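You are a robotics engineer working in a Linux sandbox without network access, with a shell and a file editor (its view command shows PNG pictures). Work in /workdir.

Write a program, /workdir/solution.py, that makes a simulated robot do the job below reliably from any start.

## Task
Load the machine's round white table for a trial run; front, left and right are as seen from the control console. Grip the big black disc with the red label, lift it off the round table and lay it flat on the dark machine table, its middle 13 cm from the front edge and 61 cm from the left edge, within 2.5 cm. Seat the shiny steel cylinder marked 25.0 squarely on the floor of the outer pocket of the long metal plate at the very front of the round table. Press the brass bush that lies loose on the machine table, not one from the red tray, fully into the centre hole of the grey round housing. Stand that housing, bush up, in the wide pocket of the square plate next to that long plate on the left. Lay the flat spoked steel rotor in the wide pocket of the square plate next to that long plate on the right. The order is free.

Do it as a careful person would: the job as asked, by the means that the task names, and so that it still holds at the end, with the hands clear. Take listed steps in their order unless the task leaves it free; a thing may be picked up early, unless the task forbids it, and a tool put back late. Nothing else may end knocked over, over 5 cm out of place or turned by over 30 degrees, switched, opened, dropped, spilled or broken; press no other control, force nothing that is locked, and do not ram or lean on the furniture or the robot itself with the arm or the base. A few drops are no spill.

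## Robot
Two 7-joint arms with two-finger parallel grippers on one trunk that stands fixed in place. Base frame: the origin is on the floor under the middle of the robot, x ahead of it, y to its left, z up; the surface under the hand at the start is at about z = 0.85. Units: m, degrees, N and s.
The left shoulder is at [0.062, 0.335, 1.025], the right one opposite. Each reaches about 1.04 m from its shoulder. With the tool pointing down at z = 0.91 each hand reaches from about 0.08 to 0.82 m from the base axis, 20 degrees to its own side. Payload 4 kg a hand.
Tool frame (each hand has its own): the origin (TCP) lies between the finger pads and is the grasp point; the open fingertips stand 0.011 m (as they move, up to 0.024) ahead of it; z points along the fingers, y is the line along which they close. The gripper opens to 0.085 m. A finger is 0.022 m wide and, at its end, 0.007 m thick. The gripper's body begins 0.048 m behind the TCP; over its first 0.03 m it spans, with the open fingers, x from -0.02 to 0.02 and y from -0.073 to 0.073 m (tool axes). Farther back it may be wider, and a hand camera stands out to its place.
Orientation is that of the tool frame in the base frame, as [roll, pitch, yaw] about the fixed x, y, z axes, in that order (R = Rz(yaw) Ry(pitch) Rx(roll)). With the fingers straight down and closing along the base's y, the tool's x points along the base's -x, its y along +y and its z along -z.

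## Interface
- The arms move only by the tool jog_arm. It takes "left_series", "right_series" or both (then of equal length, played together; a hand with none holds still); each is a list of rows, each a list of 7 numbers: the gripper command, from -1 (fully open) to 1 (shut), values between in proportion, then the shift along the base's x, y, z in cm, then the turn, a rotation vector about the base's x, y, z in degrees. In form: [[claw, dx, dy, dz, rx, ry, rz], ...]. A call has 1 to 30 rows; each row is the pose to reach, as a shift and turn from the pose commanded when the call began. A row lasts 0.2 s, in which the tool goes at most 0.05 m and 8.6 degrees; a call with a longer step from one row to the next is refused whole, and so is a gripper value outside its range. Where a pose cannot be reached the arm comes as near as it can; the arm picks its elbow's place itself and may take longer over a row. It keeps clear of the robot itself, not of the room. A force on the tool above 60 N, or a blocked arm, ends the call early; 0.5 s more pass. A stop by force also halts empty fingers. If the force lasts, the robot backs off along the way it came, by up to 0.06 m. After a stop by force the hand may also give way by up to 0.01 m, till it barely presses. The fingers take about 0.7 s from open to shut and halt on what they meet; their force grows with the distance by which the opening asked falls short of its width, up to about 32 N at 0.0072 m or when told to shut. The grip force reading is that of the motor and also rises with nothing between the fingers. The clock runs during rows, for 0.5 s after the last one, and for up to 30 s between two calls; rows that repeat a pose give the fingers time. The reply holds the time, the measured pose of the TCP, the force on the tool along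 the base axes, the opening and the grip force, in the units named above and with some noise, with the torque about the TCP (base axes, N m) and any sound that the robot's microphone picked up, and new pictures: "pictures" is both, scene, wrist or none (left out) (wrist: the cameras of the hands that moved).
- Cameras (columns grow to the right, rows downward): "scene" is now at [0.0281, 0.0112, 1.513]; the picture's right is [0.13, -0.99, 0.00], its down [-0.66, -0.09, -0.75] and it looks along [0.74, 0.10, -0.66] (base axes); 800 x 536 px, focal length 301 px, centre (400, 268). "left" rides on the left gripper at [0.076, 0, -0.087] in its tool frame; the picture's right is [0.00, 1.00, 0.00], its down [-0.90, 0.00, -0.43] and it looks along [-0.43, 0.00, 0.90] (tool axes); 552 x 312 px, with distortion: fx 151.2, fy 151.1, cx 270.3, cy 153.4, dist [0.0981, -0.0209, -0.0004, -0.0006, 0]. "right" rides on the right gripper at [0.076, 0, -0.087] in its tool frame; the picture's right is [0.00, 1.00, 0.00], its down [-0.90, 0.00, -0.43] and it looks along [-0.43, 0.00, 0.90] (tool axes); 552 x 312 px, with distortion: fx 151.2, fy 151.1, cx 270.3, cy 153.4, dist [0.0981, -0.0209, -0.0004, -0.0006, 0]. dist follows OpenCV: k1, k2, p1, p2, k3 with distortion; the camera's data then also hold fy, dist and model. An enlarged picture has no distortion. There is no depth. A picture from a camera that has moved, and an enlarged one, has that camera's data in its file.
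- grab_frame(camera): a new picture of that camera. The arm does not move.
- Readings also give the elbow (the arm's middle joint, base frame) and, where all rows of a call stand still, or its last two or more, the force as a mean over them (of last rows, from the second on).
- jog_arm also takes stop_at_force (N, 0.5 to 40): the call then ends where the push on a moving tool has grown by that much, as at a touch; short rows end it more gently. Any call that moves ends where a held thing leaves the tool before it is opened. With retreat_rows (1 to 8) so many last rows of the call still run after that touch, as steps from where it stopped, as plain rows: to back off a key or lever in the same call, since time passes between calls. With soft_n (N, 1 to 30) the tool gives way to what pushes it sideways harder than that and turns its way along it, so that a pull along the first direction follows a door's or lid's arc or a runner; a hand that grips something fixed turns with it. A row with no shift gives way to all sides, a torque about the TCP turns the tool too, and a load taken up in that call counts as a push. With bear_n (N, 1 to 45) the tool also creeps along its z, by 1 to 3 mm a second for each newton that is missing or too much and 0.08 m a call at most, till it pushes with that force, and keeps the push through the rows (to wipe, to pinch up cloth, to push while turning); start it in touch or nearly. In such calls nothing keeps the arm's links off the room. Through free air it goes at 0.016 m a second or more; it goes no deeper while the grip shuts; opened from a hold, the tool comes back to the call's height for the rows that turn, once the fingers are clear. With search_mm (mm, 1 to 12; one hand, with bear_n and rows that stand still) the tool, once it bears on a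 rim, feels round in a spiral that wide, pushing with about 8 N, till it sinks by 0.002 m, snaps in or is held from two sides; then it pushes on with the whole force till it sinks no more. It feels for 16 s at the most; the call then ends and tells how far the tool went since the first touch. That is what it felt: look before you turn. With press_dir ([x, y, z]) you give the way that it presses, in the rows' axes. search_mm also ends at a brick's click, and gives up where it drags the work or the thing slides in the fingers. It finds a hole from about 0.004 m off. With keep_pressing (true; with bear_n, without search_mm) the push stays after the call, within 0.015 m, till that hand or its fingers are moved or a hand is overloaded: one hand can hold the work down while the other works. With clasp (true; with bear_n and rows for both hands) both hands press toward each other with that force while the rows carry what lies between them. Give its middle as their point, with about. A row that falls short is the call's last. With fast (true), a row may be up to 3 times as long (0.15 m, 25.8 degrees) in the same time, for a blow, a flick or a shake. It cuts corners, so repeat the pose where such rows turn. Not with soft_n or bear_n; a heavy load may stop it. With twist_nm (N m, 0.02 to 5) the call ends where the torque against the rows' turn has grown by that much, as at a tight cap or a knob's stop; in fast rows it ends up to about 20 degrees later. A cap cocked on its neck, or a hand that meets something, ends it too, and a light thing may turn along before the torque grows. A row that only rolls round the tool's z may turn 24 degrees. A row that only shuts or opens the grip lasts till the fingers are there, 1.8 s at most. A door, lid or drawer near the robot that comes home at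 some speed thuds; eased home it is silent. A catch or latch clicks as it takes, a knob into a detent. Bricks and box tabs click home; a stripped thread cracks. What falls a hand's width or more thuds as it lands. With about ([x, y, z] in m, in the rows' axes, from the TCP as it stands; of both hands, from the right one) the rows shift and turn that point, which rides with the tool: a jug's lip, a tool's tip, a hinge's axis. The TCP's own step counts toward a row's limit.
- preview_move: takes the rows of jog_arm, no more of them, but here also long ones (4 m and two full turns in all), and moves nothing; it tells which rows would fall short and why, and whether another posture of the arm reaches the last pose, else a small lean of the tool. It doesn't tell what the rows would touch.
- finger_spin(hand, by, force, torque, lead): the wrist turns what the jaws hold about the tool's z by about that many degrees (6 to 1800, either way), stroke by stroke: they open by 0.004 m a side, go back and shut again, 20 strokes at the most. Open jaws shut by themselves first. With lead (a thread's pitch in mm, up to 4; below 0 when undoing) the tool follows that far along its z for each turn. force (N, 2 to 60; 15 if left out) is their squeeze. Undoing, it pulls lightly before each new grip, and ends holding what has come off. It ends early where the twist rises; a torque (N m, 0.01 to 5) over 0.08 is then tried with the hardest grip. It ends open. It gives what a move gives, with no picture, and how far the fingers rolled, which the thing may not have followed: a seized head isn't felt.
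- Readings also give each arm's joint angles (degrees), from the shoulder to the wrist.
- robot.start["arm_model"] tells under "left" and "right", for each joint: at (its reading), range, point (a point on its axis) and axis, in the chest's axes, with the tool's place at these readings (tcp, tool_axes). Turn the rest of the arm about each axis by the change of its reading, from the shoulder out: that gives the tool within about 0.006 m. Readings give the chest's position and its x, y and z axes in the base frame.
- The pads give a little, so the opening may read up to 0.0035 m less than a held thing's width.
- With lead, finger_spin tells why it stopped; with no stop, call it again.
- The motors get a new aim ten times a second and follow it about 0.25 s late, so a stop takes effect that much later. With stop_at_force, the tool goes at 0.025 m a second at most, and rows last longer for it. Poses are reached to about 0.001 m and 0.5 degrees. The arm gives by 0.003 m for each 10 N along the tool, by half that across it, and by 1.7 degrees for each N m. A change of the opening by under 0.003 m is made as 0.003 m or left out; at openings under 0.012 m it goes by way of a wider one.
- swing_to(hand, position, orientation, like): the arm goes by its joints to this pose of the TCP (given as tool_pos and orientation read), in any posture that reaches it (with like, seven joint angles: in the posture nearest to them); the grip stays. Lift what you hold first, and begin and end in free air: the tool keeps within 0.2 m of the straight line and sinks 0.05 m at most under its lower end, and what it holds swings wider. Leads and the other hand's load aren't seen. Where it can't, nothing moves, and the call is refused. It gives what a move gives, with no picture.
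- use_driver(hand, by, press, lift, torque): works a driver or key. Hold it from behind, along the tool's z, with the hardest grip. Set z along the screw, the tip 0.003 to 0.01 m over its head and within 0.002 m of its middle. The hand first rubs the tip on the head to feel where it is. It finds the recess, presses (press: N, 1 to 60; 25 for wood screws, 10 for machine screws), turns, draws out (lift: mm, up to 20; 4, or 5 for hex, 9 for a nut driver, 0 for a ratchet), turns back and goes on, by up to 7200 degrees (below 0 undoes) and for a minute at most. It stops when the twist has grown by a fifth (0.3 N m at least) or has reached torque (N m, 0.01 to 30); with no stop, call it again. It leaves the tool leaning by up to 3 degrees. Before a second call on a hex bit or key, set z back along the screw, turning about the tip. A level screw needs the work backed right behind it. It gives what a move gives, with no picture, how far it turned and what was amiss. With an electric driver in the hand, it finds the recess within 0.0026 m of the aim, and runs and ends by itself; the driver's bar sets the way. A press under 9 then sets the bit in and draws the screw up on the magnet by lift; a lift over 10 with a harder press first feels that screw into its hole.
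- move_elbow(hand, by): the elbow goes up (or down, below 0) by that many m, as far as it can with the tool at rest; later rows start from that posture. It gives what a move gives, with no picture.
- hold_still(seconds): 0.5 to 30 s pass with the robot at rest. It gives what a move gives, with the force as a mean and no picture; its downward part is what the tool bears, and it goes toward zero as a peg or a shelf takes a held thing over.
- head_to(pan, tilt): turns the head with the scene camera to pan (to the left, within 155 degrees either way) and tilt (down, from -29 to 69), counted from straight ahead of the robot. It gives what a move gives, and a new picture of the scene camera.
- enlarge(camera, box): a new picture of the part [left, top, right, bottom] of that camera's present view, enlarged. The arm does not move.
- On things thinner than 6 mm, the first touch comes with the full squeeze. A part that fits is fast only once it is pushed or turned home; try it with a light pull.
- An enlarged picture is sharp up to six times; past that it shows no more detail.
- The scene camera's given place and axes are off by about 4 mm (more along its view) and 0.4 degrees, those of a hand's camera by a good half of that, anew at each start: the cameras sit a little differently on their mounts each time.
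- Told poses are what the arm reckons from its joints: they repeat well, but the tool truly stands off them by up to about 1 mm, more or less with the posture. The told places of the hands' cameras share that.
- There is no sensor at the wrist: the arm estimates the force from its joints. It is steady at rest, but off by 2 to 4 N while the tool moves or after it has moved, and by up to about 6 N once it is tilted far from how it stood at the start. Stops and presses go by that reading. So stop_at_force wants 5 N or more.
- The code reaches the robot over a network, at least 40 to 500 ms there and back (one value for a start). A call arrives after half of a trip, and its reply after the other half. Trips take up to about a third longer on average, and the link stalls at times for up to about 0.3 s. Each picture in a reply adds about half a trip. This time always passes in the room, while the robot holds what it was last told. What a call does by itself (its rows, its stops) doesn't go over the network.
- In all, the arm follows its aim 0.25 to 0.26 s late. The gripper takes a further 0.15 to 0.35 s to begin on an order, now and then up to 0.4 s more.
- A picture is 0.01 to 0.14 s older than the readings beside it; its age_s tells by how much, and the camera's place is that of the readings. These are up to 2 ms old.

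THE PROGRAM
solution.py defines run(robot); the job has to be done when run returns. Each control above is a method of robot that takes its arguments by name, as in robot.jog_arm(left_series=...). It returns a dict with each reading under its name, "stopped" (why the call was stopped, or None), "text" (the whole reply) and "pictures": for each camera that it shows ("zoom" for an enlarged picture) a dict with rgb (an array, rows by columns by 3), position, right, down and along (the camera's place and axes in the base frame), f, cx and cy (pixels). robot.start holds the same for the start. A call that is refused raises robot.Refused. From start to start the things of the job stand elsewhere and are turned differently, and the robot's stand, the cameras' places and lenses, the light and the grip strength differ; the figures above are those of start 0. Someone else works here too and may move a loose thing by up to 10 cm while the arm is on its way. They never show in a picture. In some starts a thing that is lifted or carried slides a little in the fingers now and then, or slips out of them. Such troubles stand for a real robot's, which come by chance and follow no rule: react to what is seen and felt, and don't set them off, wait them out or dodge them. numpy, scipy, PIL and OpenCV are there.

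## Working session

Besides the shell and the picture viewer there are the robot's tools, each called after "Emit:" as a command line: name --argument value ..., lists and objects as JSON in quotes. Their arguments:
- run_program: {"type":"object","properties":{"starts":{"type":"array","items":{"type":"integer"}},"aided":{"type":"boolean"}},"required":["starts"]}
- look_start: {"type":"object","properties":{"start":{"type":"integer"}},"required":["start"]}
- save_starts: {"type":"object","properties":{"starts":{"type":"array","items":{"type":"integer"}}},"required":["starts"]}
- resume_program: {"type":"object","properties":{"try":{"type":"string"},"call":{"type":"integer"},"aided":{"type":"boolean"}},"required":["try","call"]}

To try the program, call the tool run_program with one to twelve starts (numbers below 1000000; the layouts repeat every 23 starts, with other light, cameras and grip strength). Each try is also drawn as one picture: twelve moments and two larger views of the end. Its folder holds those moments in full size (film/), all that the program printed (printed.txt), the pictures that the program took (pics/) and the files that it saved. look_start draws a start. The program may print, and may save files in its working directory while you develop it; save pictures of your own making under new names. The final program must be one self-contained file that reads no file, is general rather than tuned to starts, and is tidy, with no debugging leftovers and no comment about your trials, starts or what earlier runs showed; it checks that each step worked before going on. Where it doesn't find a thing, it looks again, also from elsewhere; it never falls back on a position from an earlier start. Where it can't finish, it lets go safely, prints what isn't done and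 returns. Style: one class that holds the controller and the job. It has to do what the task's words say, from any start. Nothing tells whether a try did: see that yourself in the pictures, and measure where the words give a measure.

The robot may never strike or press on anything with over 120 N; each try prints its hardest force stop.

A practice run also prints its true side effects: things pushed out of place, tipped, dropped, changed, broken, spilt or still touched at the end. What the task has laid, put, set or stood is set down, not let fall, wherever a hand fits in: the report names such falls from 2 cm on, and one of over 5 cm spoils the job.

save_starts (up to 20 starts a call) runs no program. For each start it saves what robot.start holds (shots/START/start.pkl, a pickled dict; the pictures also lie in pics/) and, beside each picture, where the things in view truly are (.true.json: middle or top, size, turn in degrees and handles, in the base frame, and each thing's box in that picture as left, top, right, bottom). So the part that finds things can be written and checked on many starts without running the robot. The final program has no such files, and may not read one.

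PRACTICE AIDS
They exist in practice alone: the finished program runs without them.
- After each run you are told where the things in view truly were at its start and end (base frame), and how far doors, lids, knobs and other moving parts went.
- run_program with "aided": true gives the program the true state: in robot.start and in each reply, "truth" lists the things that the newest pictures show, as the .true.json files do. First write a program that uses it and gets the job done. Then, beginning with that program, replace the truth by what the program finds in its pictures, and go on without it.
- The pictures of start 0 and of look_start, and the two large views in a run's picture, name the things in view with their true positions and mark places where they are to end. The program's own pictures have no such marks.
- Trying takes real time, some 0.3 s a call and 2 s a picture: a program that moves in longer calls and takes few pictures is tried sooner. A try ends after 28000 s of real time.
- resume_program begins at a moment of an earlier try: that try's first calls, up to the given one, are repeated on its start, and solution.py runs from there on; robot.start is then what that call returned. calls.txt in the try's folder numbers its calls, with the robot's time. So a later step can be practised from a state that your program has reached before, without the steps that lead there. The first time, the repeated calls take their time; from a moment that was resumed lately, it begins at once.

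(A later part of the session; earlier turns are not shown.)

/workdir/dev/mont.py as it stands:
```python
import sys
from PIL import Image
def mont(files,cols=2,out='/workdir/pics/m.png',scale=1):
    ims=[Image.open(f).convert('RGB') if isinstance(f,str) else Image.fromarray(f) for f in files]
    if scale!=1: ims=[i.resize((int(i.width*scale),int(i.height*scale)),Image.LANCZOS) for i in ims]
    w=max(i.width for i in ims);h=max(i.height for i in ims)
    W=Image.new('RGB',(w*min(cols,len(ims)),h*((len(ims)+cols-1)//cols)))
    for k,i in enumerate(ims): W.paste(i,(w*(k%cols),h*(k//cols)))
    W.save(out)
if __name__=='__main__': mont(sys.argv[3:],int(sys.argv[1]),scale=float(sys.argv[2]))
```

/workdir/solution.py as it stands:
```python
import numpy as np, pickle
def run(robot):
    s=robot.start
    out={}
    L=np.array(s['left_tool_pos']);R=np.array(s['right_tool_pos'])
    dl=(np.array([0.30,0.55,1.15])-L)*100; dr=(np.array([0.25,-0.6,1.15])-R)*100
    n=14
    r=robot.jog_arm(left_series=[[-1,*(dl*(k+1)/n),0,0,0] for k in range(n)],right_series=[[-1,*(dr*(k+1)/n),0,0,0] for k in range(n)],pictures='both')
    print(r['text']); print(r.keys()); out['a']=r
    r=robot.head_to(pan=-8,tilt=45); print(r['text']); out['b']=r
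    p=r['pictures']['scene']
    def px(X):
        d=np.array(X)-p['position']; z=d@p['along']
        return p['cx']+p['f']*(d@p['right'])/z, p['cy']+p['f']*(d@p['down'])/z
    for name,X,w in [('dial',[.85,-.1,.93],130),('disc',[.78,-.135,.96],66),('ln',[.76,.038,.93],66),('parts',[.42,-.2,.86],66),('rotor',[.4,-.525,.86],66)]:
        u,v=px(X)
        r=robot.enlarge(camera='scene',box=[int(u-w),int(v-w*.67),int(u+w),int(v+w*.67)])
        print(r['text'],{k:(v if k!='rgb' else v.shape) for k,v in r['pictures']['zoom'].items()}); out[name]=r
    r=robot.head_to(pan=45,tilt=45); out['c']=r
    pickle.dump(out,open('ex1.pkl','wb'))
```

View /workdir/pics/m.png

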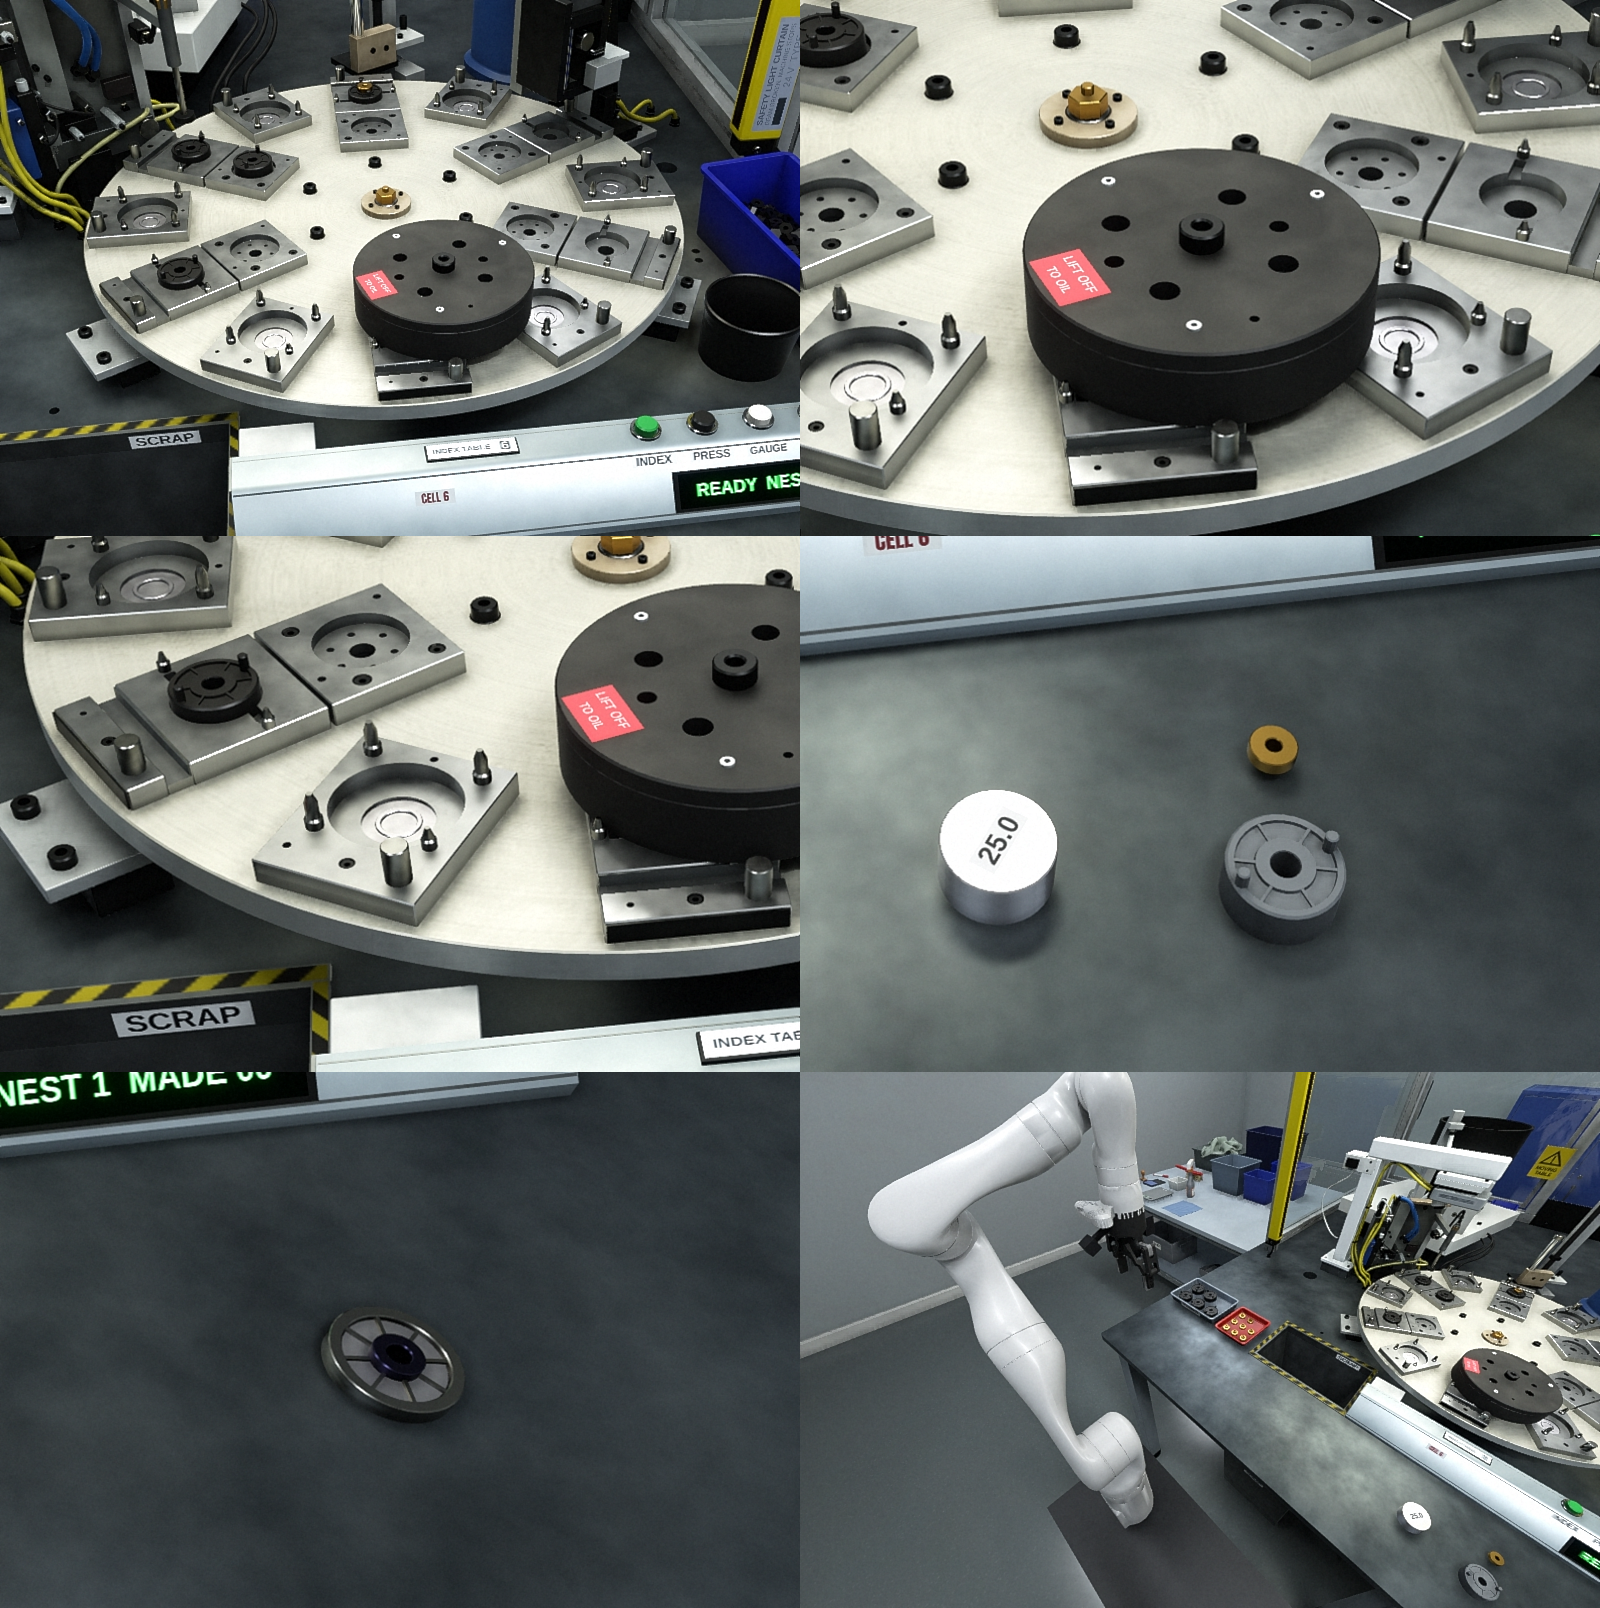

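```bash
cd /workdir; cat > dev/base.py <<'E'
import numpy as np, pickle, cv2
from scipy.spatial.transform import Rotation as Rot
def att(heading,lean):
    return Rot.from_euler('ZY',[heading,-lean],degrees=True).as_matrix()@np.diag([1.,-1,-1])
def project(p,X):
    d=np.asarray(X,float)-p['position']; z=d@p['along']; x=d@p['right']/z; y=d@p['down']/z
    if p.get('dist') is not None:
        k1,k2,p1,p2,k3=p['dist']; r2=x*x+y*y; g=1+k1*r2+k2*r2*r2+k3*r2**3
        x,y=x*g+2*p1*x*y+p2*(r2+2*x*x),y*g+p1*(r2+2*y*y)+2*p2*x*y
    return np.stack([p['cx']+p['f']*x,p['cy']+p.get('fy',p['f'])*y],-1)
class B:
    def __init__(s,robot):
        s.r=robot; s.last=robot.start; s.claw={h:(-1 if s.last[h+'_width']>.08 else 1) for h in ('left','right')}; s.out={}; s.cam={}
    def pose(s,h):
        return np.array(s.last[h+'_tool_pos']),Rot.from_euler('xyz',s.last[h+'_orientation'],degrees=True).as_matrix()
    def say(s,h,tag=''):
        l=s.last; print(tag,l['time_s'],l[h+'_tool_pos'],l[h+'_orientation'],'F',l[h+'_wrist_force'],'w',l[h+'_width'],l[h+'_grasp_force'],'J',l[h+'_joint angles'],l['stopped'])
    def go(s,h,p=None,R=None,step=.03,claw=None,hold=0,rv=None,**k):
        p0,R0=s.pose(h)
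        d=np.zeros(3) if p is None else np.array(p)-p0
        if rv is None: rv=np.zeros(3) if R is None else Rot.from_matrix(R@R0.T).as_rotvec(degrees=True)
        rv=np.array(rv,float)
        if claw is not None: s.claw[h]=claw
        n=min(30-hold,int(max(1,np.ceil(np.linalg.norm(d)/step),np.ceil(np.linalg.norm(rv)/7.5))))
        rows=[[s.claw[h],*(d*100*min(1,(i+1)/n)),*(rv*min(1,(i+1)/n))] for i in range(n+hold)]
        s.last=s.r.jog_arm(**{h+'_series':[[float(v) for v in r] for r in rows]},**k); s.say(h,'go'); return s.last
    def grab(s,c,name):
        r=s.r.grab_frame(camera=c); p=r['pictures'][c]; s.out[name]=dict(p,state={k:v for k,v in s.last.items() if k!='pictures'},truth=r.get('truth')); s.cam[c]=p; return p
    def zoom(s,c,X,rad,name):
        p=s.cam[c]; u,v=project(p,X); H,W=p['rgb'].shape[:2]
        h=max(H/12,p['f']*rad/((np.array(X)-p['position'])@p['along'])); w=h*W/H
        u=np.clip(u,w,W-w);v=np.clip(v,h,H-h)
        r=s.r.enlarge(camera=c,box=[int(u-w),int(v-h),int(u+w),int(v+h)]); z=r['pictures']['zoom']
        s.out[name]=dict(z,state={k:v for k,v in s.last.items() if k!='pictures'}); return z
    def save(s): pickle.dump(s.out,open('ex.pkl','wb'))
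E
cat > dev/ex2.py <<'E'
def run(robot):
    b=B(robot); h='right'
    print(robot.start['truth'])
    b.go('left',[.35,.42,1.12])
    b.go(h,[.42,-.3,1.1],rv=[0,0,-175])
    things={'master':[.413,-.113,.862],'housing':[.388,-.225,.865],'bush':[.45,-.24,.856],'rotor':[.4,-.525,.856]}
    for n,X in things.items():
        X=np.array(X)
        for k,(hd,lean,off) in enumerate([(0,20,[-.035,0,.06]),(0,-25,[-.02,0,.065])]):
            R=att(hd,lean)
            b.go(h,X+off+[0,0,.02],R); b.go(h,X+off,R,hold=2)
            b.grab(h,f'{n}{k}w'); b.zoom(h,X,.04 if n!='bush' else .02,f'{n}{k}')
    b.go(h,[.5,-.25,1.1],att(15,22))
    X=np.array([.78,-.135,.99]); b.go(h,X+[-.03,-.01,.07],att(15,22),hold=2)
    b.grab(h,'discw'); b.zoom(h,X,.04,'disc')
    b.go(h,[.62,-.17,1.05],att(15,50),hold=2)
    b.grab(h,'disc1w'); b.zoom(h,X,.04,'disc1')
    b.save()
E
cat dev/base.py dev/ex2.py > solution.py; python3 -c "
import pickle
for i in range(23):
    s=pickle.load(open(f'shots/{i}/start.pkl','rb')); print(s['left_joint angles'],s['right_joint angles'])"
```

```text
[23.2, 23.8, -17.8, 64.0, 7.0, 93.2, 140.8] [99.9, -11.5, 74.9, 78.8, 11.5, 103.9, 157.6]
[36.7, 28.1, -2.3, 51.5, 1.2, 100.5, 141.4] [-53.4, 22.4, -95.1, 85.1, 22.7, 96.5, 140.6]
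[34.0, 29.5, -8.1, 41.9, 4.2, 108.8, 140.3] [87.0, -8.2, 51.4, 79.4, 6.7, 105.6, 146.1]
[32.0, 26.5, -7.6, 49.0, 3.5, 104.5, 142.0] [123.2, -15.7, 88.7, 79.7, 16.0, 100.3, 148.4]
[44.3, 19.7, 2.0, 48.0, -0.7, 112.3, 137.3] [106.6, -31.5, 71.4, 84.7, 30.8, 104.1, 150.1]
[21.6, 22.2, -17.5, 66.2, 6.5, 92.5, 142.3] [94.8, -13.7, 52.0, 79.3, 11.3, 108.8, 140.1]
[26.6, 8.7, -11.8, 78.2, 1.7, 93.3, 141.8] [10.7, 1.9, -0.7, 77.8, 0.0, 100.3, 168.6]
[33.4, 5.6, -0.7, 78.3, 0.1, 96.1, 146.0] [33.2, 5.9, -1.3, 79.7, 0.1, 94.3, 145.5]
[13.9, 20.1, -24.5, 70.1, 8.2, 91.4, 143.2] [105.4, -19.6, 67.5, 75.4, 19.4, 111.2, 148.2]
[27.6, 9.7, -12.0, 76.0, 2.0, 94.5, 140.8] [-41.5, 10.3, -67.7, 73.8, 9.8, 102.0, 156.1]
[41.4, 13.0, 1.5, 71.9, -0.3, 95.1, 140.0] [31.5, -2.5, 4.6, 82.1, 0.2, 100.3, 153.1]
[32.0, 8.8, -4.8, 68.3, 0.8, 103.0, 143.4] [-5.6, 12.9, -35.9, 75.1, 7.6, 94.3, 150.9]
[36.8, 12.5, -3.5, 66.3, 0.8, 101.2, 140.1] [-40.1, 19.9, -79.6, 85.3, 19.6, 90.7, 141.6]
[32.5, 6.2, -2.3, 78.3, 0.2, 95.5, 145.3] [-42.4, 17.7, -78.4, 86.2, 17.4, 90.1, 144.6]
[41.7, 15.3, 0.6, 60.9, -0.2, 103.7, 138.9] [5.5, 2.5, -7.2, 79.6, 0.3, 97.9, 167.3]
[27.7, 9.1, -10.1, 66.7, 1.6, 104.4, 142.7] [-31.2, 16.7, -66.9, 83.5, 15.2, 89.7, 145.2]
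[7.0, 18.3, -29.8, 73.5, 8.9, 90.6, 144.4] [25.8, -2.4, -0.6, 80.6, 0.0, 101.8, 153.6]
[36.6, 11.4, -1.8, 64.8, 0.4, 103.7, 141.7] [111.5, -18.2, 77.4, 89.5, 17.9, 94.4, 146.7]
[2.5, 14.8, -29.4, 77.8, 7.2, 89.3, 148.8] [123.4, -29.0, 74.6, 92.0, 28.1, 95.6, 132.2]
[7.3, 17.9, -28.9, 73.8, 8.5, 90.4, 145.0] [29.2, 0.8, 0.6, 73.4, 0.0, 105.8, 151.3]
[33.0, 10.1, -5.7, 71.5, 1.0, 98.5, 141.5] [-44.1, 6.3, -62.8, 80.0, 5.6, 97.1, 162.2]
[8.2, 18.9, -29.6, 72.6, 9.2, 90.8, 143.7] [103.0, -19.0, 70.3, 91.5, 18.1, 94.9, 147.9]
[43.1, 17.2, 2.2, 53.1, -0.6, 109.7, 138.9] [83.2, -9.6, 47.3, 81.8, 7.2, 104.5, 145.5]
```

Emit:
run_program --starts '[0]' --aided true

```text
start 0: the program ran to its end; ended at 58 s after 41 calls; force stops 0; side effects: none; picture: runs/004_start0/film.png
truly, at the start (base frame, m): disc middle [0.78, -0.135, 0.967], turned -90.0 degrees; machine table front top [0.398, -0.14, 0.85], turned -90.0 degrees; setting master middle [0.413, -0.113, 0.862], turned -38.0 degrees; first housing nest top [0.732, -0.1, 0.93], turned 180.0 degrees; tall housing middle [0.388, -0.225, 0.865], turned -74.0 degrees; sixth wide nest top [0.76, 0.038, 0.929], turned 150.0 degrees; rotor middle [0.4, -0.525, 0.856], turned -21.0 degrees; first wide nest top [0.76, -0.239, 0.929], turned -150.0 degrees; brass bush middle [0.45, -0.24, 0.856], turned -90.0 degrees; index button middle [0.606, -0.3, 0.911], slid to -0.0 (shut 0.0, open 0.005); ram button middle [0.606, -0.355, 0.911], slid to -0.0 (shut 0.0, open 0.005); gauge button middle [0.606, -0.41, 0.911], slid to -0.0 (shut 0.0, open 0.005); cycle button middle [0.606, -0.465, 0.911], slid to -0.0 (shut 0.0, open 0.005); reset button middle [0.606, -0.52, 0.911], slid to -0.0 (shut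 0.0, open 0.005)
truly, at the end (base frame, m): disc middle [0.78, -0.135, 0.967], turned -90.0 degrees; machine table front top [0.398, -0.14, 0.85], turned -90.0 degrees; setting master middle [0.413, -0.113, 0.862], turned -38.0 degrees; first housing nest top [0.732, -0.1, 0.93], turned 180.0 degrees; tall housing middle [0.388, -0.225, 0.865], turned -74.0 degrees; sixth wide nest top [0.76, 0.038, 0.929], turned 150.0 degrees; rotor middle [0.4, -0.525, 0.856], turned -21.0 degrees; first wide nest top [0.76, -0.239, 0.929], turned -150.0 degrees; index button middle [0.606, -0.3, 0.911], slid to -0.0 (shut 0.0, open 0.005); ram button middle [0.606, -0.355, 0.911], slid to -0.0 (shut 0.0, open 0.005); brass bush middle [0.45, -0.24, 0.856], turned -90.0 degrees; gauge button middle [0.606, -0.41, 0.911], slid to -0.0 (shut 0.0, open 0.005); cycle button middle [0.606, -0.465, 0.911], slid to -0.0 (shut 0.0, open 0.005); brass bush middle [0.568, 0.431, 0.86], turned -90.0 degrees; brass bush middle [0.568, 0.465, 0.86], turned -90.0 degrees; brass bush middle [0.568, 0.499, 0.86], turned -90.0 degrees
truly, parts that move: index button slides from 0 (shut) to 5 (open) mm: -0 at the start, -0 to -0 on the way, -0 at the end; ram button slides from 0 (shut) to 5 (open) mm: -0 at the start, -0 to -0 on the way, -0 at the end; gauge button slides from 0 (shut) to 5 (open) mm: -0 at the start, -0 to -0 on the way, -0 at the end; cycle button slides from 0 (shut) to 5 (open) mm: -0 at the start, -0 to -0 on the way, -0 at the end; reset button slides from 0 (shut) to 5 (open) mm: -0 at the start, -0 to -0 on the way, -0 at the end; emergency stop slides from 0 (shut) to 8 (open) mm: 0 at the start, 0 to 0 on the way, 0 at the end; lamp switch turns from 0 (shut)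 to 90 (open) degrees: 90 at the start, 90 to 90 on the way, 90 at the end; top tool cabinet drawer slides from 0 (shut) to 395 (open) mm: 0 at the start, 0 to 0 on the way, 0 at the end
3, 76.6, 30.5] None
go 14.9 [0.3778, -0.113, 0.922] [-179.6, -19.7, 0.0] F [0.4, -0.6, 0.2] w 0.0851 0.1 J [101.1, 62.9, 113.6, 125.8, -65.4, 74.6, 32.4] None
go 17.7 [0.3936, -0.113, 0.9473] [179.8, 25.1, 0.2] F [1.1, 1.9, 1.5] w 0.0851 0.1 J [63.3, 54.6, 79.7, 85.4, -46.0, 108.3, 17.9] None
go 19.1 [0.3926, -0.1131, 0.9274] [179.9, 24.9, -0.4] F [2.1, 1.6, 0.3] w 0.0851 0.0 J [62.7, 53.7, 75.4, 87.6, -45.4, 103.7, 16.4] None
go 22.0 [0.3526, -0.2253, 0.9447] [-179.5, -19.9, 0.2] F [1.2, 0.5, -0.7] w 0.0851 0.1 J [107.5, 36.2, 118.5, 136.2, -48.1, 51.2, 38.6] None
go 23.4 [0.3539, -0.2247, 0.9248] [179.6, -20.2, 0.0] F [0.5, 0.4, -2.4] w 0.0851 0.1 J [105.2, 36.7, 113.2, 138.6, -51.9, 46.9, 40.1] None
go 26.4 [0.3675, -0.2256, 0.95] [179.9, 25.1, -0.3] F [2.1, 2.1, 1.3] w 0.0851 0.1 J [57.0, 45.0, 76.5, 98.2, -33.4, 96.8, 28.1] None
go 27.8 [0.3679, -0.2242, 0.9299] [-180.0, 25.1, 0.3] F [-0.1, 1.5, 0.8] w 0.0851 0.1 J [56.4, 46.5, 74.8, 99.7, -34.8, 94.2, 29.0] None
go 31.0 [0.4147, -0.2405, 0.9358] [-179.8, -20.3, 0.2] F [0.4, 0.5, -2.0] w 0.0851 0.0 J [90.5, 32.1, 101.3, 130.7, -51.5, 45.5, 41.3] None
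go 32.4 [0.4152, -0.2397, 0.9167] [180.0, -19.8, -0.3] F [1.6, 0.5, -1.0] w 0.0851 0.1 J [86.9, 32.6, 95.9, 132.1, -54.7, 42.7, 42.9] None
go 35.2 [0.4299, -0.2397, 0.9413] [179.8, 24.9, 0.1] F [0.8, 1.9, 1.1] w 0.0851 0.0 J [47.1, 49.4, 70.9, 86.9, -35.5, 99.7, 27.7] None
go 36.6 [0.4304, -0.2401, 0.9198] [179.9, 25.0, 0.1] F [1.0, 1.0, 0.8] w 0.0851 0.1 J [46.6, 50.9, 69.5, 88.5, -36.7, 97.1, 28.3] None
go 40.4 [0.3648, -0.5252, 0.9366] [-179.3, -20.0, -0.1] F [1.7, 0.7, -0.8] w 0.0851 0.2 J [18.2, 15.1, 76.7, 127.7, -45.5, 47.2, 88.0] None
go 41.8 [0.3652, -0.5252, 0.916] [179.7, -20.1, 0.2] F [1.8, -0.1, -2.3] w 0.0851 0.0 J [13.7, 17.3, 72.1, 130.4, -51.3, 44.1, 94.1] None
go 44.8 [0.3793, -0.5251, 0.9409] [179.6, 25.3, -0.1] F [1.2, 2.1, 1.4] w 0.0851 0.1 J [15.5, 48.2, 72.1, 90.8, -24.5, 88.2, 59.8] None
go 46.2 [0.3808, -0.5246, 0.9209] [-179.6, 24.8, -0.3] F [1.3, 2.0, 1.6] w 0.0851 0.1 J [14.4, 49.4, 70.5, 92.1, -26.1, 86.0, 59.9] None
go 50.4 [0.5002, -0.2496, 1.1002] [179.6, -22.1, 15.3] F [1.3, 0.5, -2.5] w 0.0851 0.1 J [82.9, 21.8, 101.5, 99.3, -35.0, 67.9, 39.6] None
go 53.6 [0.7501, -0.145, 1.0594] [-179.9, -21.8, 15.0] F [0.9, 0.5, -1.1] w 0.0851 0.1 J [36.6, 51.7, 69.2, 46.6, -57.2, 82.8, 22.2] None
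go 57.1 [0.6199, -0.1702, 1.0508] [179.7, -49.9, 15.3] F [2.2, -0.4, -1.8] w 0.0851 0.1 J [66.9, 20.3, 65.6, 115.0, -81.7, 21.1, 74.5] None
```

```bash
cd /workdir; head -1 runs/004_start0/printed.txt | cut -c1-500; cat > dev/show.py <<'E'
import sys,pickle
from mont import mont
o=pickle.load(open(sys.argv[1]+'/ex.pkl','rb'))
mont([o[k]['rgb'] for k in sys.argv[4:]],int(sys.argv[2]),scale=float(sys.argv[3]))
print([(k,o[k]['rgb'].shape,o[k]['f']) for k in sys.argv[4:]])
E
python3 dev/show.py runs/004_start0 3 1 master0w master0 master1 housing0w housing0 housing1 bush0w bush0 bush1 rotor0w rotor0 rotor1 discw disc disc1
```

```text
[{'name': 'disc', 'centre': [0.78, -0.135, 0.967], 'size': [0.18, 0.18, 0.056], 'yaw': -90.0, 'tilt': 0, 'foot_top_z': [0.939, 0.995], 'handles': [[0.78, -0.135, 0.99]]}, {'name': 'machine table front', 'top': [0.398, -0.14, 0.85], 'size': [1.76, 0.25], 'yaw': -90.0}, {'name': 'setting master', 'centre': [0.413, -0.113, 0.862], 'size': [0.048, 0.048, 0.025], 'yaw': -38.0, 'tilt': 0, 'foot_top_z': [0.85, 0.875]}, {'name': 'first housing nest', 'top': [0.732, -0.1, 0.93], 'size': [0.049, 0.049], '
[('master0w', (312, 552, 3), 151.2), ('master0', (315, 552, 3), 664.5), ('master1', (315, 552, 3), 551.0), ('housing0w', (312, 552, 3), 151.2), ('housing0', (315, 552, 3), 662.9), ('housing1', (315, 552, 3), 551.0), ('bush0w', (312, 552, 3), 151.2), ('bush0', (315, 552, 3), 916.0), ('bush1', (315, 552, 3), 916.0), ('rotor0w', (312, 552, 3), 151.2), ('rotor0', (315, 552, 3), 664.5), ('rotor1', (315, 552, 3), 554.6), ('discw', (312, 552, 3), 151.2), ('disc', (315, 552, 3), 702.4), ('disc1', (315, 552, 3), 919.7)]
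```

View /workdir/pics/m.png

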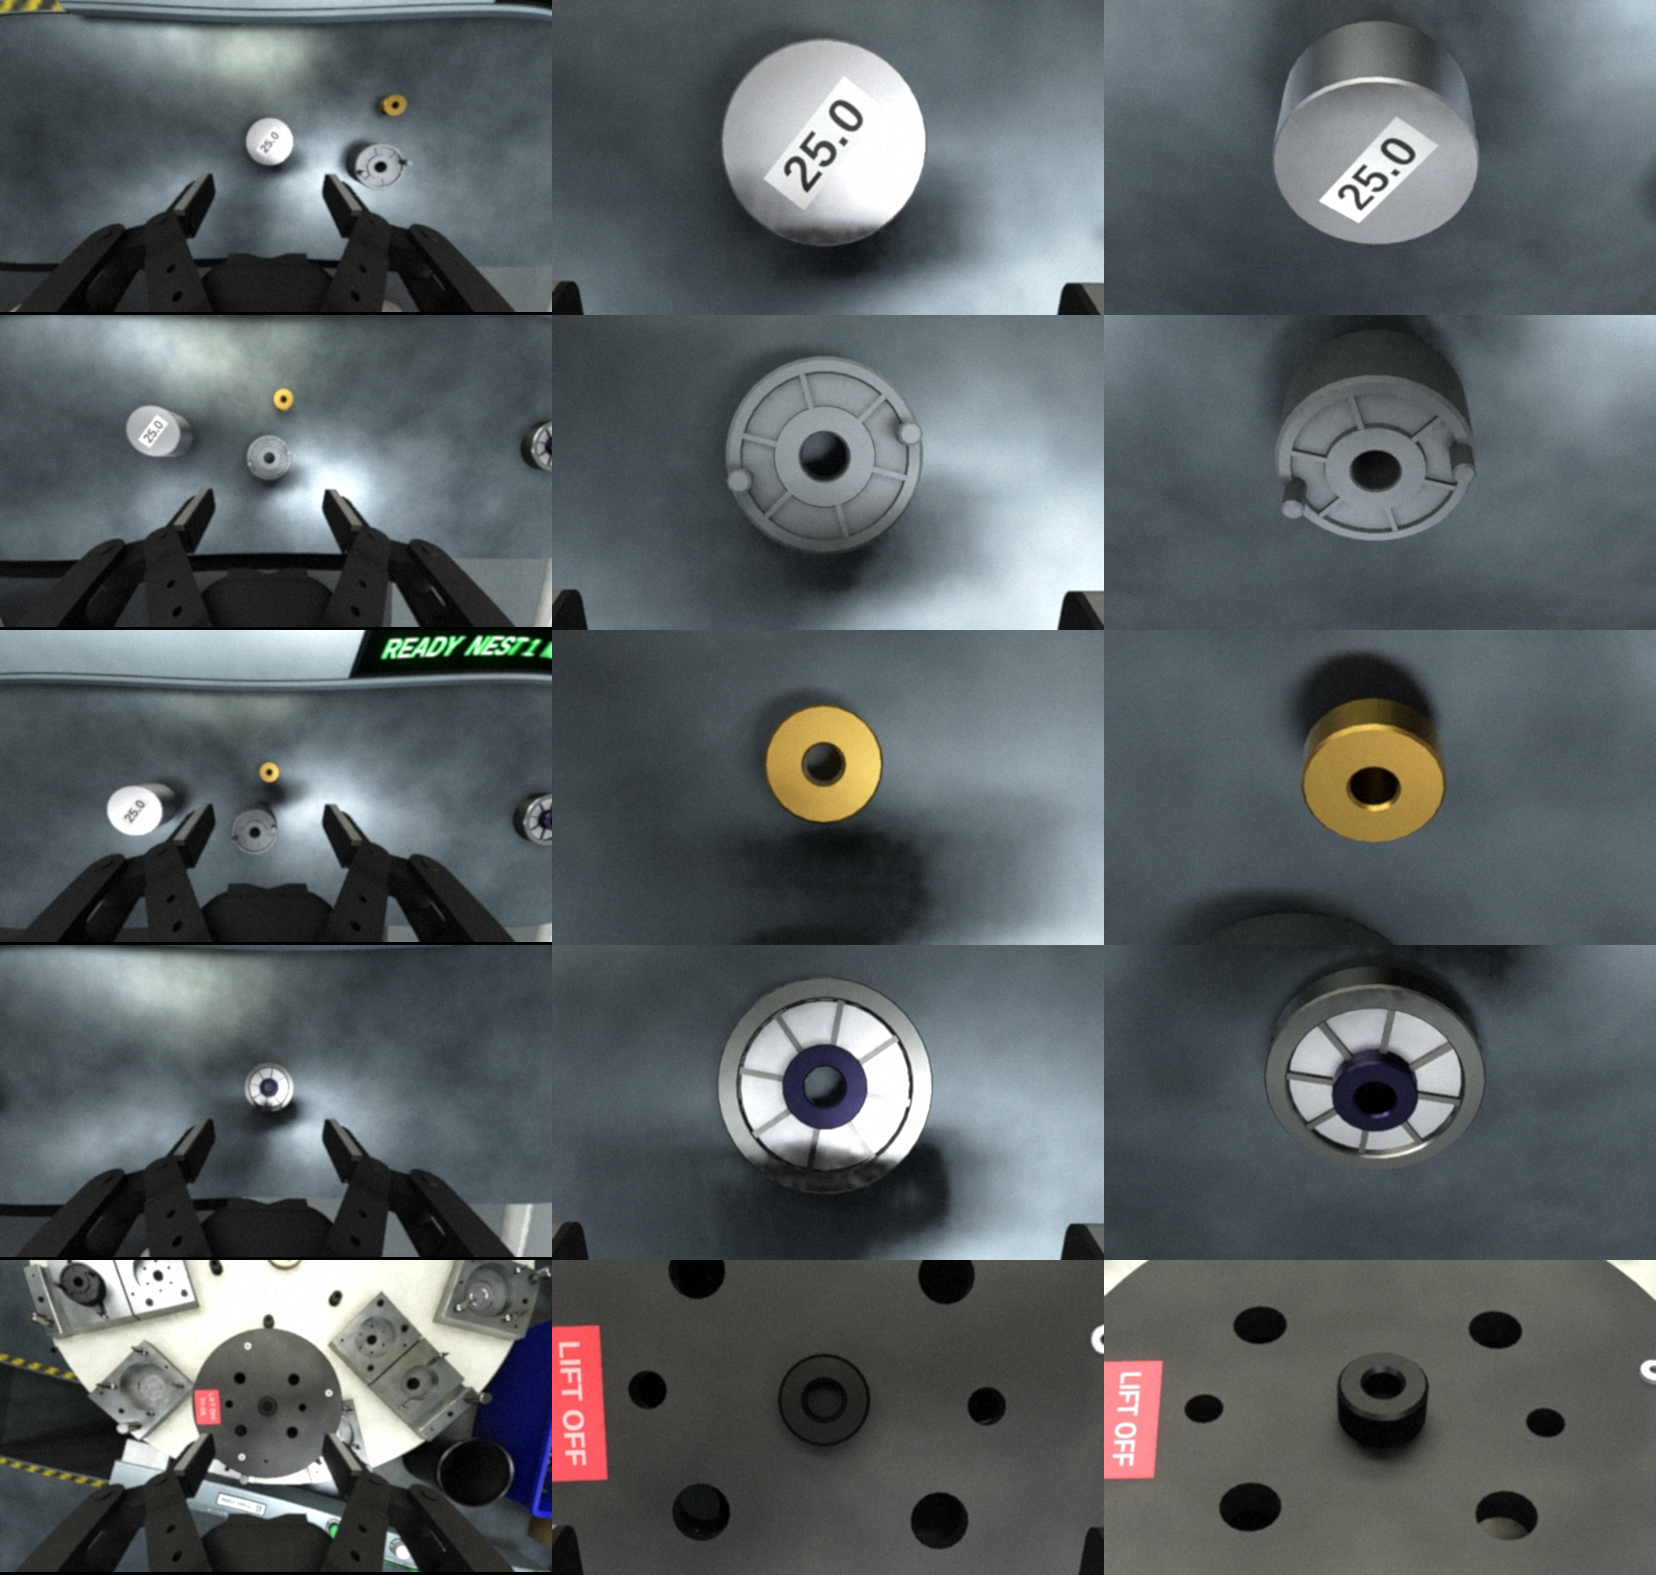

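```bash
cd /workdir; cat > dev/ex3.py <<'E'
def claw(w): return 1-2*w/.085
def run(robot):
    b=B(robot); h='right'
    R=att(15,20)
    b.go(h,[.70,-.15,1.07],R,claw=claw(.036))
    b.go(h,[.778,-.1355,1.03],R,hold=2)
    b.grab(h,'a0w'); b.zoom(h,[.78,-.135,.99],.03,'a0')
    b.go(h,[.778,-.1355,1.0],R,step=.002,stop_at_force=6); print(b.last['text'])
    p,_=b.pose(h); b.go(h,p+[0,0,.001],hold=2)
    b.go(h,claw=1,hold=3); print(b.last['text'])
    b.grab(h,'a1w'); b.zoom(h,[.78,-.135,.99],.03,'a1')
    p,_=b.pose(h); b.go(h,p+[0,0,.04],step=.005,hold=4)
    b.grab(h,'a2w'); b.zoom(h,[.78,-.135,1.03],.03,'a2'); print(b.out['a2w']['truth'][0])
    b.grab('scene','s0w'); b.zoom('scene',[.78,-.135,1.0],.1,'s0')
    b.go(h,[.5,-.04,p[2]+.04],step=.015)
    b.go(h,[.396,.16,p[2]-.02],att(40,20),step=.015)
    b.go(h,[.396,.16,p[2]-.08],step=.01,hold=3)
    b.grab(h,'a3w'); b.zoom(h,b.pose(h)[0]-[0,0,.02],.03,'a3'); print(b.out['a3w']['truth'][0])
    b.go(h,[.396,.16,p[2]-.11],step=.002,stop_at_force=8); print(b.last['text'])
    b.go(h,claw=claw(.04),hold=3)
    p,_=b.pose(h); b.go(h,p+[0,0,.1])
    b.grab(h,'a4w'); print(b.out['a4w']['truth'][0])
    for n,X,hd in [('L',[.76,.038,.935],25),('M',[.732,-.1,.935],15),('R',[.76,-.239,.935],8)]:
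        X=np.array(X)
        for k,(dh,lean,back,up) in enumerate([(0,26,.03,.07),(0,55,.06,.075),(40,26,.04,.07)]):
            if n=='L' and k==2: continue
            R=att(hd+dh,lean); P=X+[0,0,up]-back*np.array([np.cos(np.radians(hd+dh)),np.sin(np.radians(hd+dh)),0])
            b.go(h,P,R,hold=2,claw=-1)
            b.grab(h,f'{n}{k}w'); b.zoom(h,X,.065,f'{n}{k}')
            if n=='M': b.zoom(h,X,.035,f'{n}{k}z')
    b.go(h,[.4,-.5,1.1],att(0,20))
    b.grab('scene','s1w'); b.zoom('scene',[.75,-.1,.93],.1,'s1')
    b.save()
E
cat dev/base.py dev/ex3.py > solution.py
```

```text
(no output)
```

Emit:
resume_program --try "004_start0" --call 39 --aided true

```text
start 0: the program ran to its end; ended at 129 s after 53 calls; force stops 0; side effects: none; picture: runs/005_start0/film.png
truly, at the start (base frame, m): disc middle [0.78, -0.135, 0.967], turned -90.0 degrees; machine table front top [0.398, -0.14, 0.85], turned -90.0 degrees; setting master middle [0.413, -0.113, 0.862], turned -38.0 degrees; first housing nest top [0.732, -0.1, 0.93], turned 180.0 degrees; tall housing middle [0.388, -0.225, 0.865], turned -74.0 degrees; sixth wide nest top [0.76, 0.038, 0.929], turned 150.0 degrees; rotor middle [0.4, -0.525, 0.856], turned -21.0 degrees; first wide nest top [0.76, -0.239, 0.929], turned -150.0 degrees; brass bush middle [0.45, -0.24, 0.856], turned -90.0 degrees; index button middle [0.606, -0.3, 0.911], slid to -0.0 (shut 0.0, open 0.005); ram button middle [0.606, -0.355, 0.911], slid to -0.0 (shut 0.0, open 0.005); gauge button middle [0.606, -0.41, 0.911], slid to -0.0 (shut 0.0, open 0.005); cycle button middle [0.606, -0.465, 0.911], slid to -0.0 (shut 0.0, open 0.005); reset button middle [0.606, -0.52, 0.911], slid to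 -0.0 (shut 0.0, open 0.005)
truly, at the end (base frame, m): disc middle [0.399, 0.161, 0.878], turned -65.0 degrees; machine table front top [0.398, -0.14, 0.85], turned -90.0 degrees; setting master middle [0.413, -0.113, 0.862], turned -38.0 degrees; first housing nest top [0.732, -0.1, 0.93], turned 180.0 degrees; tall housing middle [0.388, -0.225, 0.865], turned -74.0 degrees; sixth wide nest top [0.76, 0.038, 0.929], turned 150.0 degrees; rotor middle [0.4, -0.525, 0.856], turned -21.0 degrees; first wide nest top [0.76, -0.239, 0.929], turned -150.0 degrees; emergency stop middle [0.606, -0.585, 0.932], slid to 0.0 (shut 0.0, open 0.008); reset button middle [0.606, -0.52, 0.911], slid to -0.0 (shut 0.0, open 0.005); cycle button middle [0.606, -0.465, 0.911], slid to -0.0 (shut 0.0, open 0.005); gauge button middle [0.606, -0.41, 0.911], slid to -0.0 (shut 0.0, open 0.005); ram button middle [0.606, -0.355, 0.911], slid to -0.0 (shut 0.0, open 0.005); lamp switch middle [0.606, -0.66, 0.916], turned to 90.0 degrees (shut 0.0, open 90.0); brass bush middle [0.568, 0.431, 0.86], turned -90.0 degrees; brass bush middle [0.568, 0.465, 0.86], turned -90.0 degrees
truly, parts that move: index button slides from 0 (shut) to 5 (open) mm: -0 at the start, -0 to -0 on the way, -0 at the end; ram button slides from 0 (shut) to 5 (open) mm: -0 at the start, -0 to -0 on the way, -0 at the end; gauge button slides from 0 (shut) to 5 (open) mm: -0 at the start, -0 to -0 on the way, -0 at the end; cycle button slides from 0 (shut) to 5 (open) mm: -0 at the start, -0 to -0 on the way, -0 at the end; reset button slides from 0 (shut) to 5 (open) mm: -0 at the start, -0 to -0 on the way, -0 at the end; emergency stop slides from 0 (shut) to 8 (open) mm: 0 at the start, 0 to 0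 on the way, 0 at the end; lamp switch turns from 0 (shut) to 90 (open) degrees: 90 at the start, 90 to 90 on the way, 90 at the end; top tool cabinet drawer slides from 0 (shut) to 395 (open) mm: 0 at the start, 0 to 0 on the way, 0 at the end
eft_width: 0.0851
left_grasp_force: 0.1
left_joint angles: [-92.8, 20.8, -100.9, 92.8, 20.4, 91.2, 171.6]
left_elbow: [0.0401, 0.473, 1.4201]
right_tool_pos: [0.3969, 0.1604, 0.9252]
right_orientation: [-179.9, -20.3, 40.2]
right_wrist_force: [2.6, 0.2, -5.6]
right_torque: [-0.01, 0.3, 0.03]
right_width: 0.022
right_grasp_force: 31.8
right_joint angles: [90.9, 40.8, 55.0, 90.8, -41.1, 47.6, 15.0]
right_elbow: [0.064, -0.0511, 1.34]
right joints allow a turn about the tool's z of: [50.0, -240.0]
chest position: [0.0001, 0.0001, 1.0249]
chest axes: [[1.0, 0.0, -0.0001], [0.0, 1.0, 0.0], [0.0001, 0.0, 1.0]]
head pan, tilt: [7.5, 41.6]
stopped in row 7 (right hand): the force on the tool changed by as much as was asked; the commanded pose now lies on the row's line, as far along as the tool got
go 91.8 [0.397, 0.1603, 0.9252] [-179.9, -20.3, 40.1] F [2.4, 1.0, -1.5] w 0.04 0.0 J [90.9, 40.8, 55.0, 90.8, -41.1, 47.6, 14.9] None
go 93.4 [0.3962, 0.1601, 1.0253] [-179.9, -20.3, 40.1] F [0.8, 0.6, -2.3] w 0.04 0.1 J [93.0, 35.5, 60.9, 80.5, -34.0, 61.6, 8.7] None
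{'name': 'disc', 'centre': [0.399, 0.161, 0.878], 'size': [0.18, 0.18, 0.056], 'yaw': -65.0, 'tilt': 0, 'foot_top_z': [0.85, 0.906], 'handles': [[0.399, 0.161, 0.901]]}
go 97.6 [0.7334, 0.0254, 1.0039] [-180.0, -25.9, 24.9] F [2.0, 1.0, -1.6] w 0.0851 0.1 J [45.9, 53.1, 52.3, 47.7, -46.2, 67.3, 16.1] None
go 101.2 [0.7058, 0.0126, 1.0107] [179.8, -55.0, 25.1] F [0.7, 0.2, -1.7] w 0.0851 0.1 J [56.7, 37.8, 43.5, 95.6, -102.2, 18.3, 84.6] None
go 104.7 [0.7024, -0.1081, 1.0055] [179.9, -26.1, 14.8] F [1.5, -0.4, -2.8] w 0.0851 0.1 J [50.1, 45.0, 62.4, 72.3, -50.2, 60.5, 26.2] None
go 108.5 [0.6739, -0.1151, 1.0096] [179.9, -54.9, 15.5] F [1.4, -0.2, -3.0] w 0.0851 0.0 J [64.7, 36.9, 64.9, 111.6, -114.2, 28.4, 93.7] None
go 112.5 [0.7091, -0.1331, 1.0049] [179.9, -26.1, 54.8] F [2.1, 1.0, -2.0] w 0.0851 0.0 J [32.5, 46.8, 54.8, 63.6, -61.7, 77.4, 73.2] None
go 116.4 [0.7307, -0.2423, 1.0046] [-179.9, -26.2, 8.3] F [1.9, 1.0, -1.7] w 0.0851 0.0 J [39.9, 48.1, 70.8, 73.5, -60.3, 66.0, 37.1] None
go 119.7 [0.7007, -0.2478, 1.0106] [-179.7, -55.0, 7.5] F [0.1, 0.0, -3.0] w 0.0851 0.1 J [50.9, 36.7, 66.1, 112.6, -113.6, 35.0, 97.3] None
go 123.2 [0.7331, -0.2692, 1.0048] [-179.9, -25.9, 48.0] F [2.5, -0.4, -0.4] w 0.0851 0.0 J [20.1, 48.6, 57.5, 61.5, -64.6, 81.9, 78.1] None
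go 127.8 [0.3998, -0.4997, 1.0999] [179.9, -20.3, 0.0] F [1.5, 1.2, -2.2] w 0.0851 0.1 J [57.0, 18.4, 117.7, 104.6, -35.0, 75.8, 66.8] None
```

```bash
cd /workdir; grep -E "^go|^\{|^stopped|sound|mean" runs/005_start0/printed.txt | head -17| sed 's/J \[[^]]*\]//' | cut -c1-200; python3 dev/show.py runs/005_start0 3 1 a1 a2 a3w L0 L1 M0w M0 M1 M0z R0 R1 M1z
```

```text
go 59.4 [0.7, -0.1512, 1.0695] [-179.9, -20.0, 14.5] F [1.4, 1.0, -1.5] w 0.0363 0.0  None
go 61.1 [0.777, -0.1343, 1.0298] [-179.8, -20.2, 15.0] F [2.4, 1.3, -0.5] w 0.0363 0.1  None
go 65.8 [0.7779, -0.1355, 1.0091] [179.8, -20.3, 15.1] F [0.1, 0.3, 0.6] w 0.0363 0.3  stopped in row 15 (right hand): the force on the tool changed by as much as was asked; the commanded pose now lie
stopped in row 15 (right hand): the force on the tool changed by as much as was asked; the commanded pose now lies on the row's line, as far along as the tool got
go 67.2 [0.7776, -0.1354, 1.01] [179.8, -20.3, 15.1] F [0.6, 0.4, -0.6] w 0.0363 0.1  None
go 69.3 [0.7782, -0.1348, 1.0105] [179.8, -20.1, 15.2] F [2.1, 0.8, 1.3] w 0.022 31.6  None
left_mean force: [-1.04, 1.43, 2.66]
right_mean force: [1.96, 0.51, 0.58]
go 73.5 [0.7782, -0.1353, 1.0492] [179.8, -20.0, 15.2] F [2.3, 0.2, -7.9] w 0.022 31.5  None
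{'name': 'disc', 'centre': [0.78, -0.135, 1.006], 'size': [0.18, 0.18, 0.056], 'yaw': -90.0, 'tilt': 0, 'foot_top_z': [0.978, 1.034], 'handles': [[0.78, -0.135, 1.029]]}
go 80.2 [0.4996, -0.0393, 1.051] [179.9, -19.7, 15.2] F [1.5, 0.9, -7.2] w 0.022 31.5  None
go 84.2 [0.3958, 0.1593, 0.9903] [-179.9, -20.4, 40.2] F [1.3, -0.3, -6.3] w 0.022 31.7  None
go 86.7 [0.3964, 0.1595, 0.9309] [-179.8, -20.3, 40.1] F [3.0, 0.3, -6.0] w 0.022 31.7  None
{'name': 'disc', 'centre': [0.398, 0.16, 0.884], 'size': [0.18, 0.18, 0.056], 'yaw': -65.0, 'tilt': 0, 'foot_top_z': [0.855, 0.913], 'handles': [[0.398, 0.16, 0.907]]}
go 89.8 [0.3969, 0.1604, 0.9252] [-179.9, -20.3, 40.2] F [2.6, 0.2, -5.6] w 0.022 31.8  stopped in row 7 (right hand): the force on the tool changed by as much as was asked; the commanded pose now lie
stopped in row 7 (right hand): the force on the tool changed by as much as was asked; the commanded pose now lies on the row's line, as far along as the tool got
go 91.8 [0.397, 0.1603, 0.9252] [-179.9, -20.3, 40.1] F [2.4, 1.0, -1.5] w 0.04 0.0  None
[('a1', (315, 552, 3), 694.6), ('a2', (315, 552, 3), 688.9), ('a3w', (312, 552, 3), 151.2), ('L0', (315, 552, 3), 445.2), ('L1', (315, 552, 3), 500.2), ('M0w', (312, 552, 3), 151.2), ('M0', (315, 552, 3), 445.2), ('M1', (315, 552, 3), 504.7), ('M0z', (315, 552, 3), 819.3), ('R0', (315, 552, 3), 445.2), ('R1', (315, 552, 3), 500.2), ('M1z', (315, 552, 3), 916.0)]
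```

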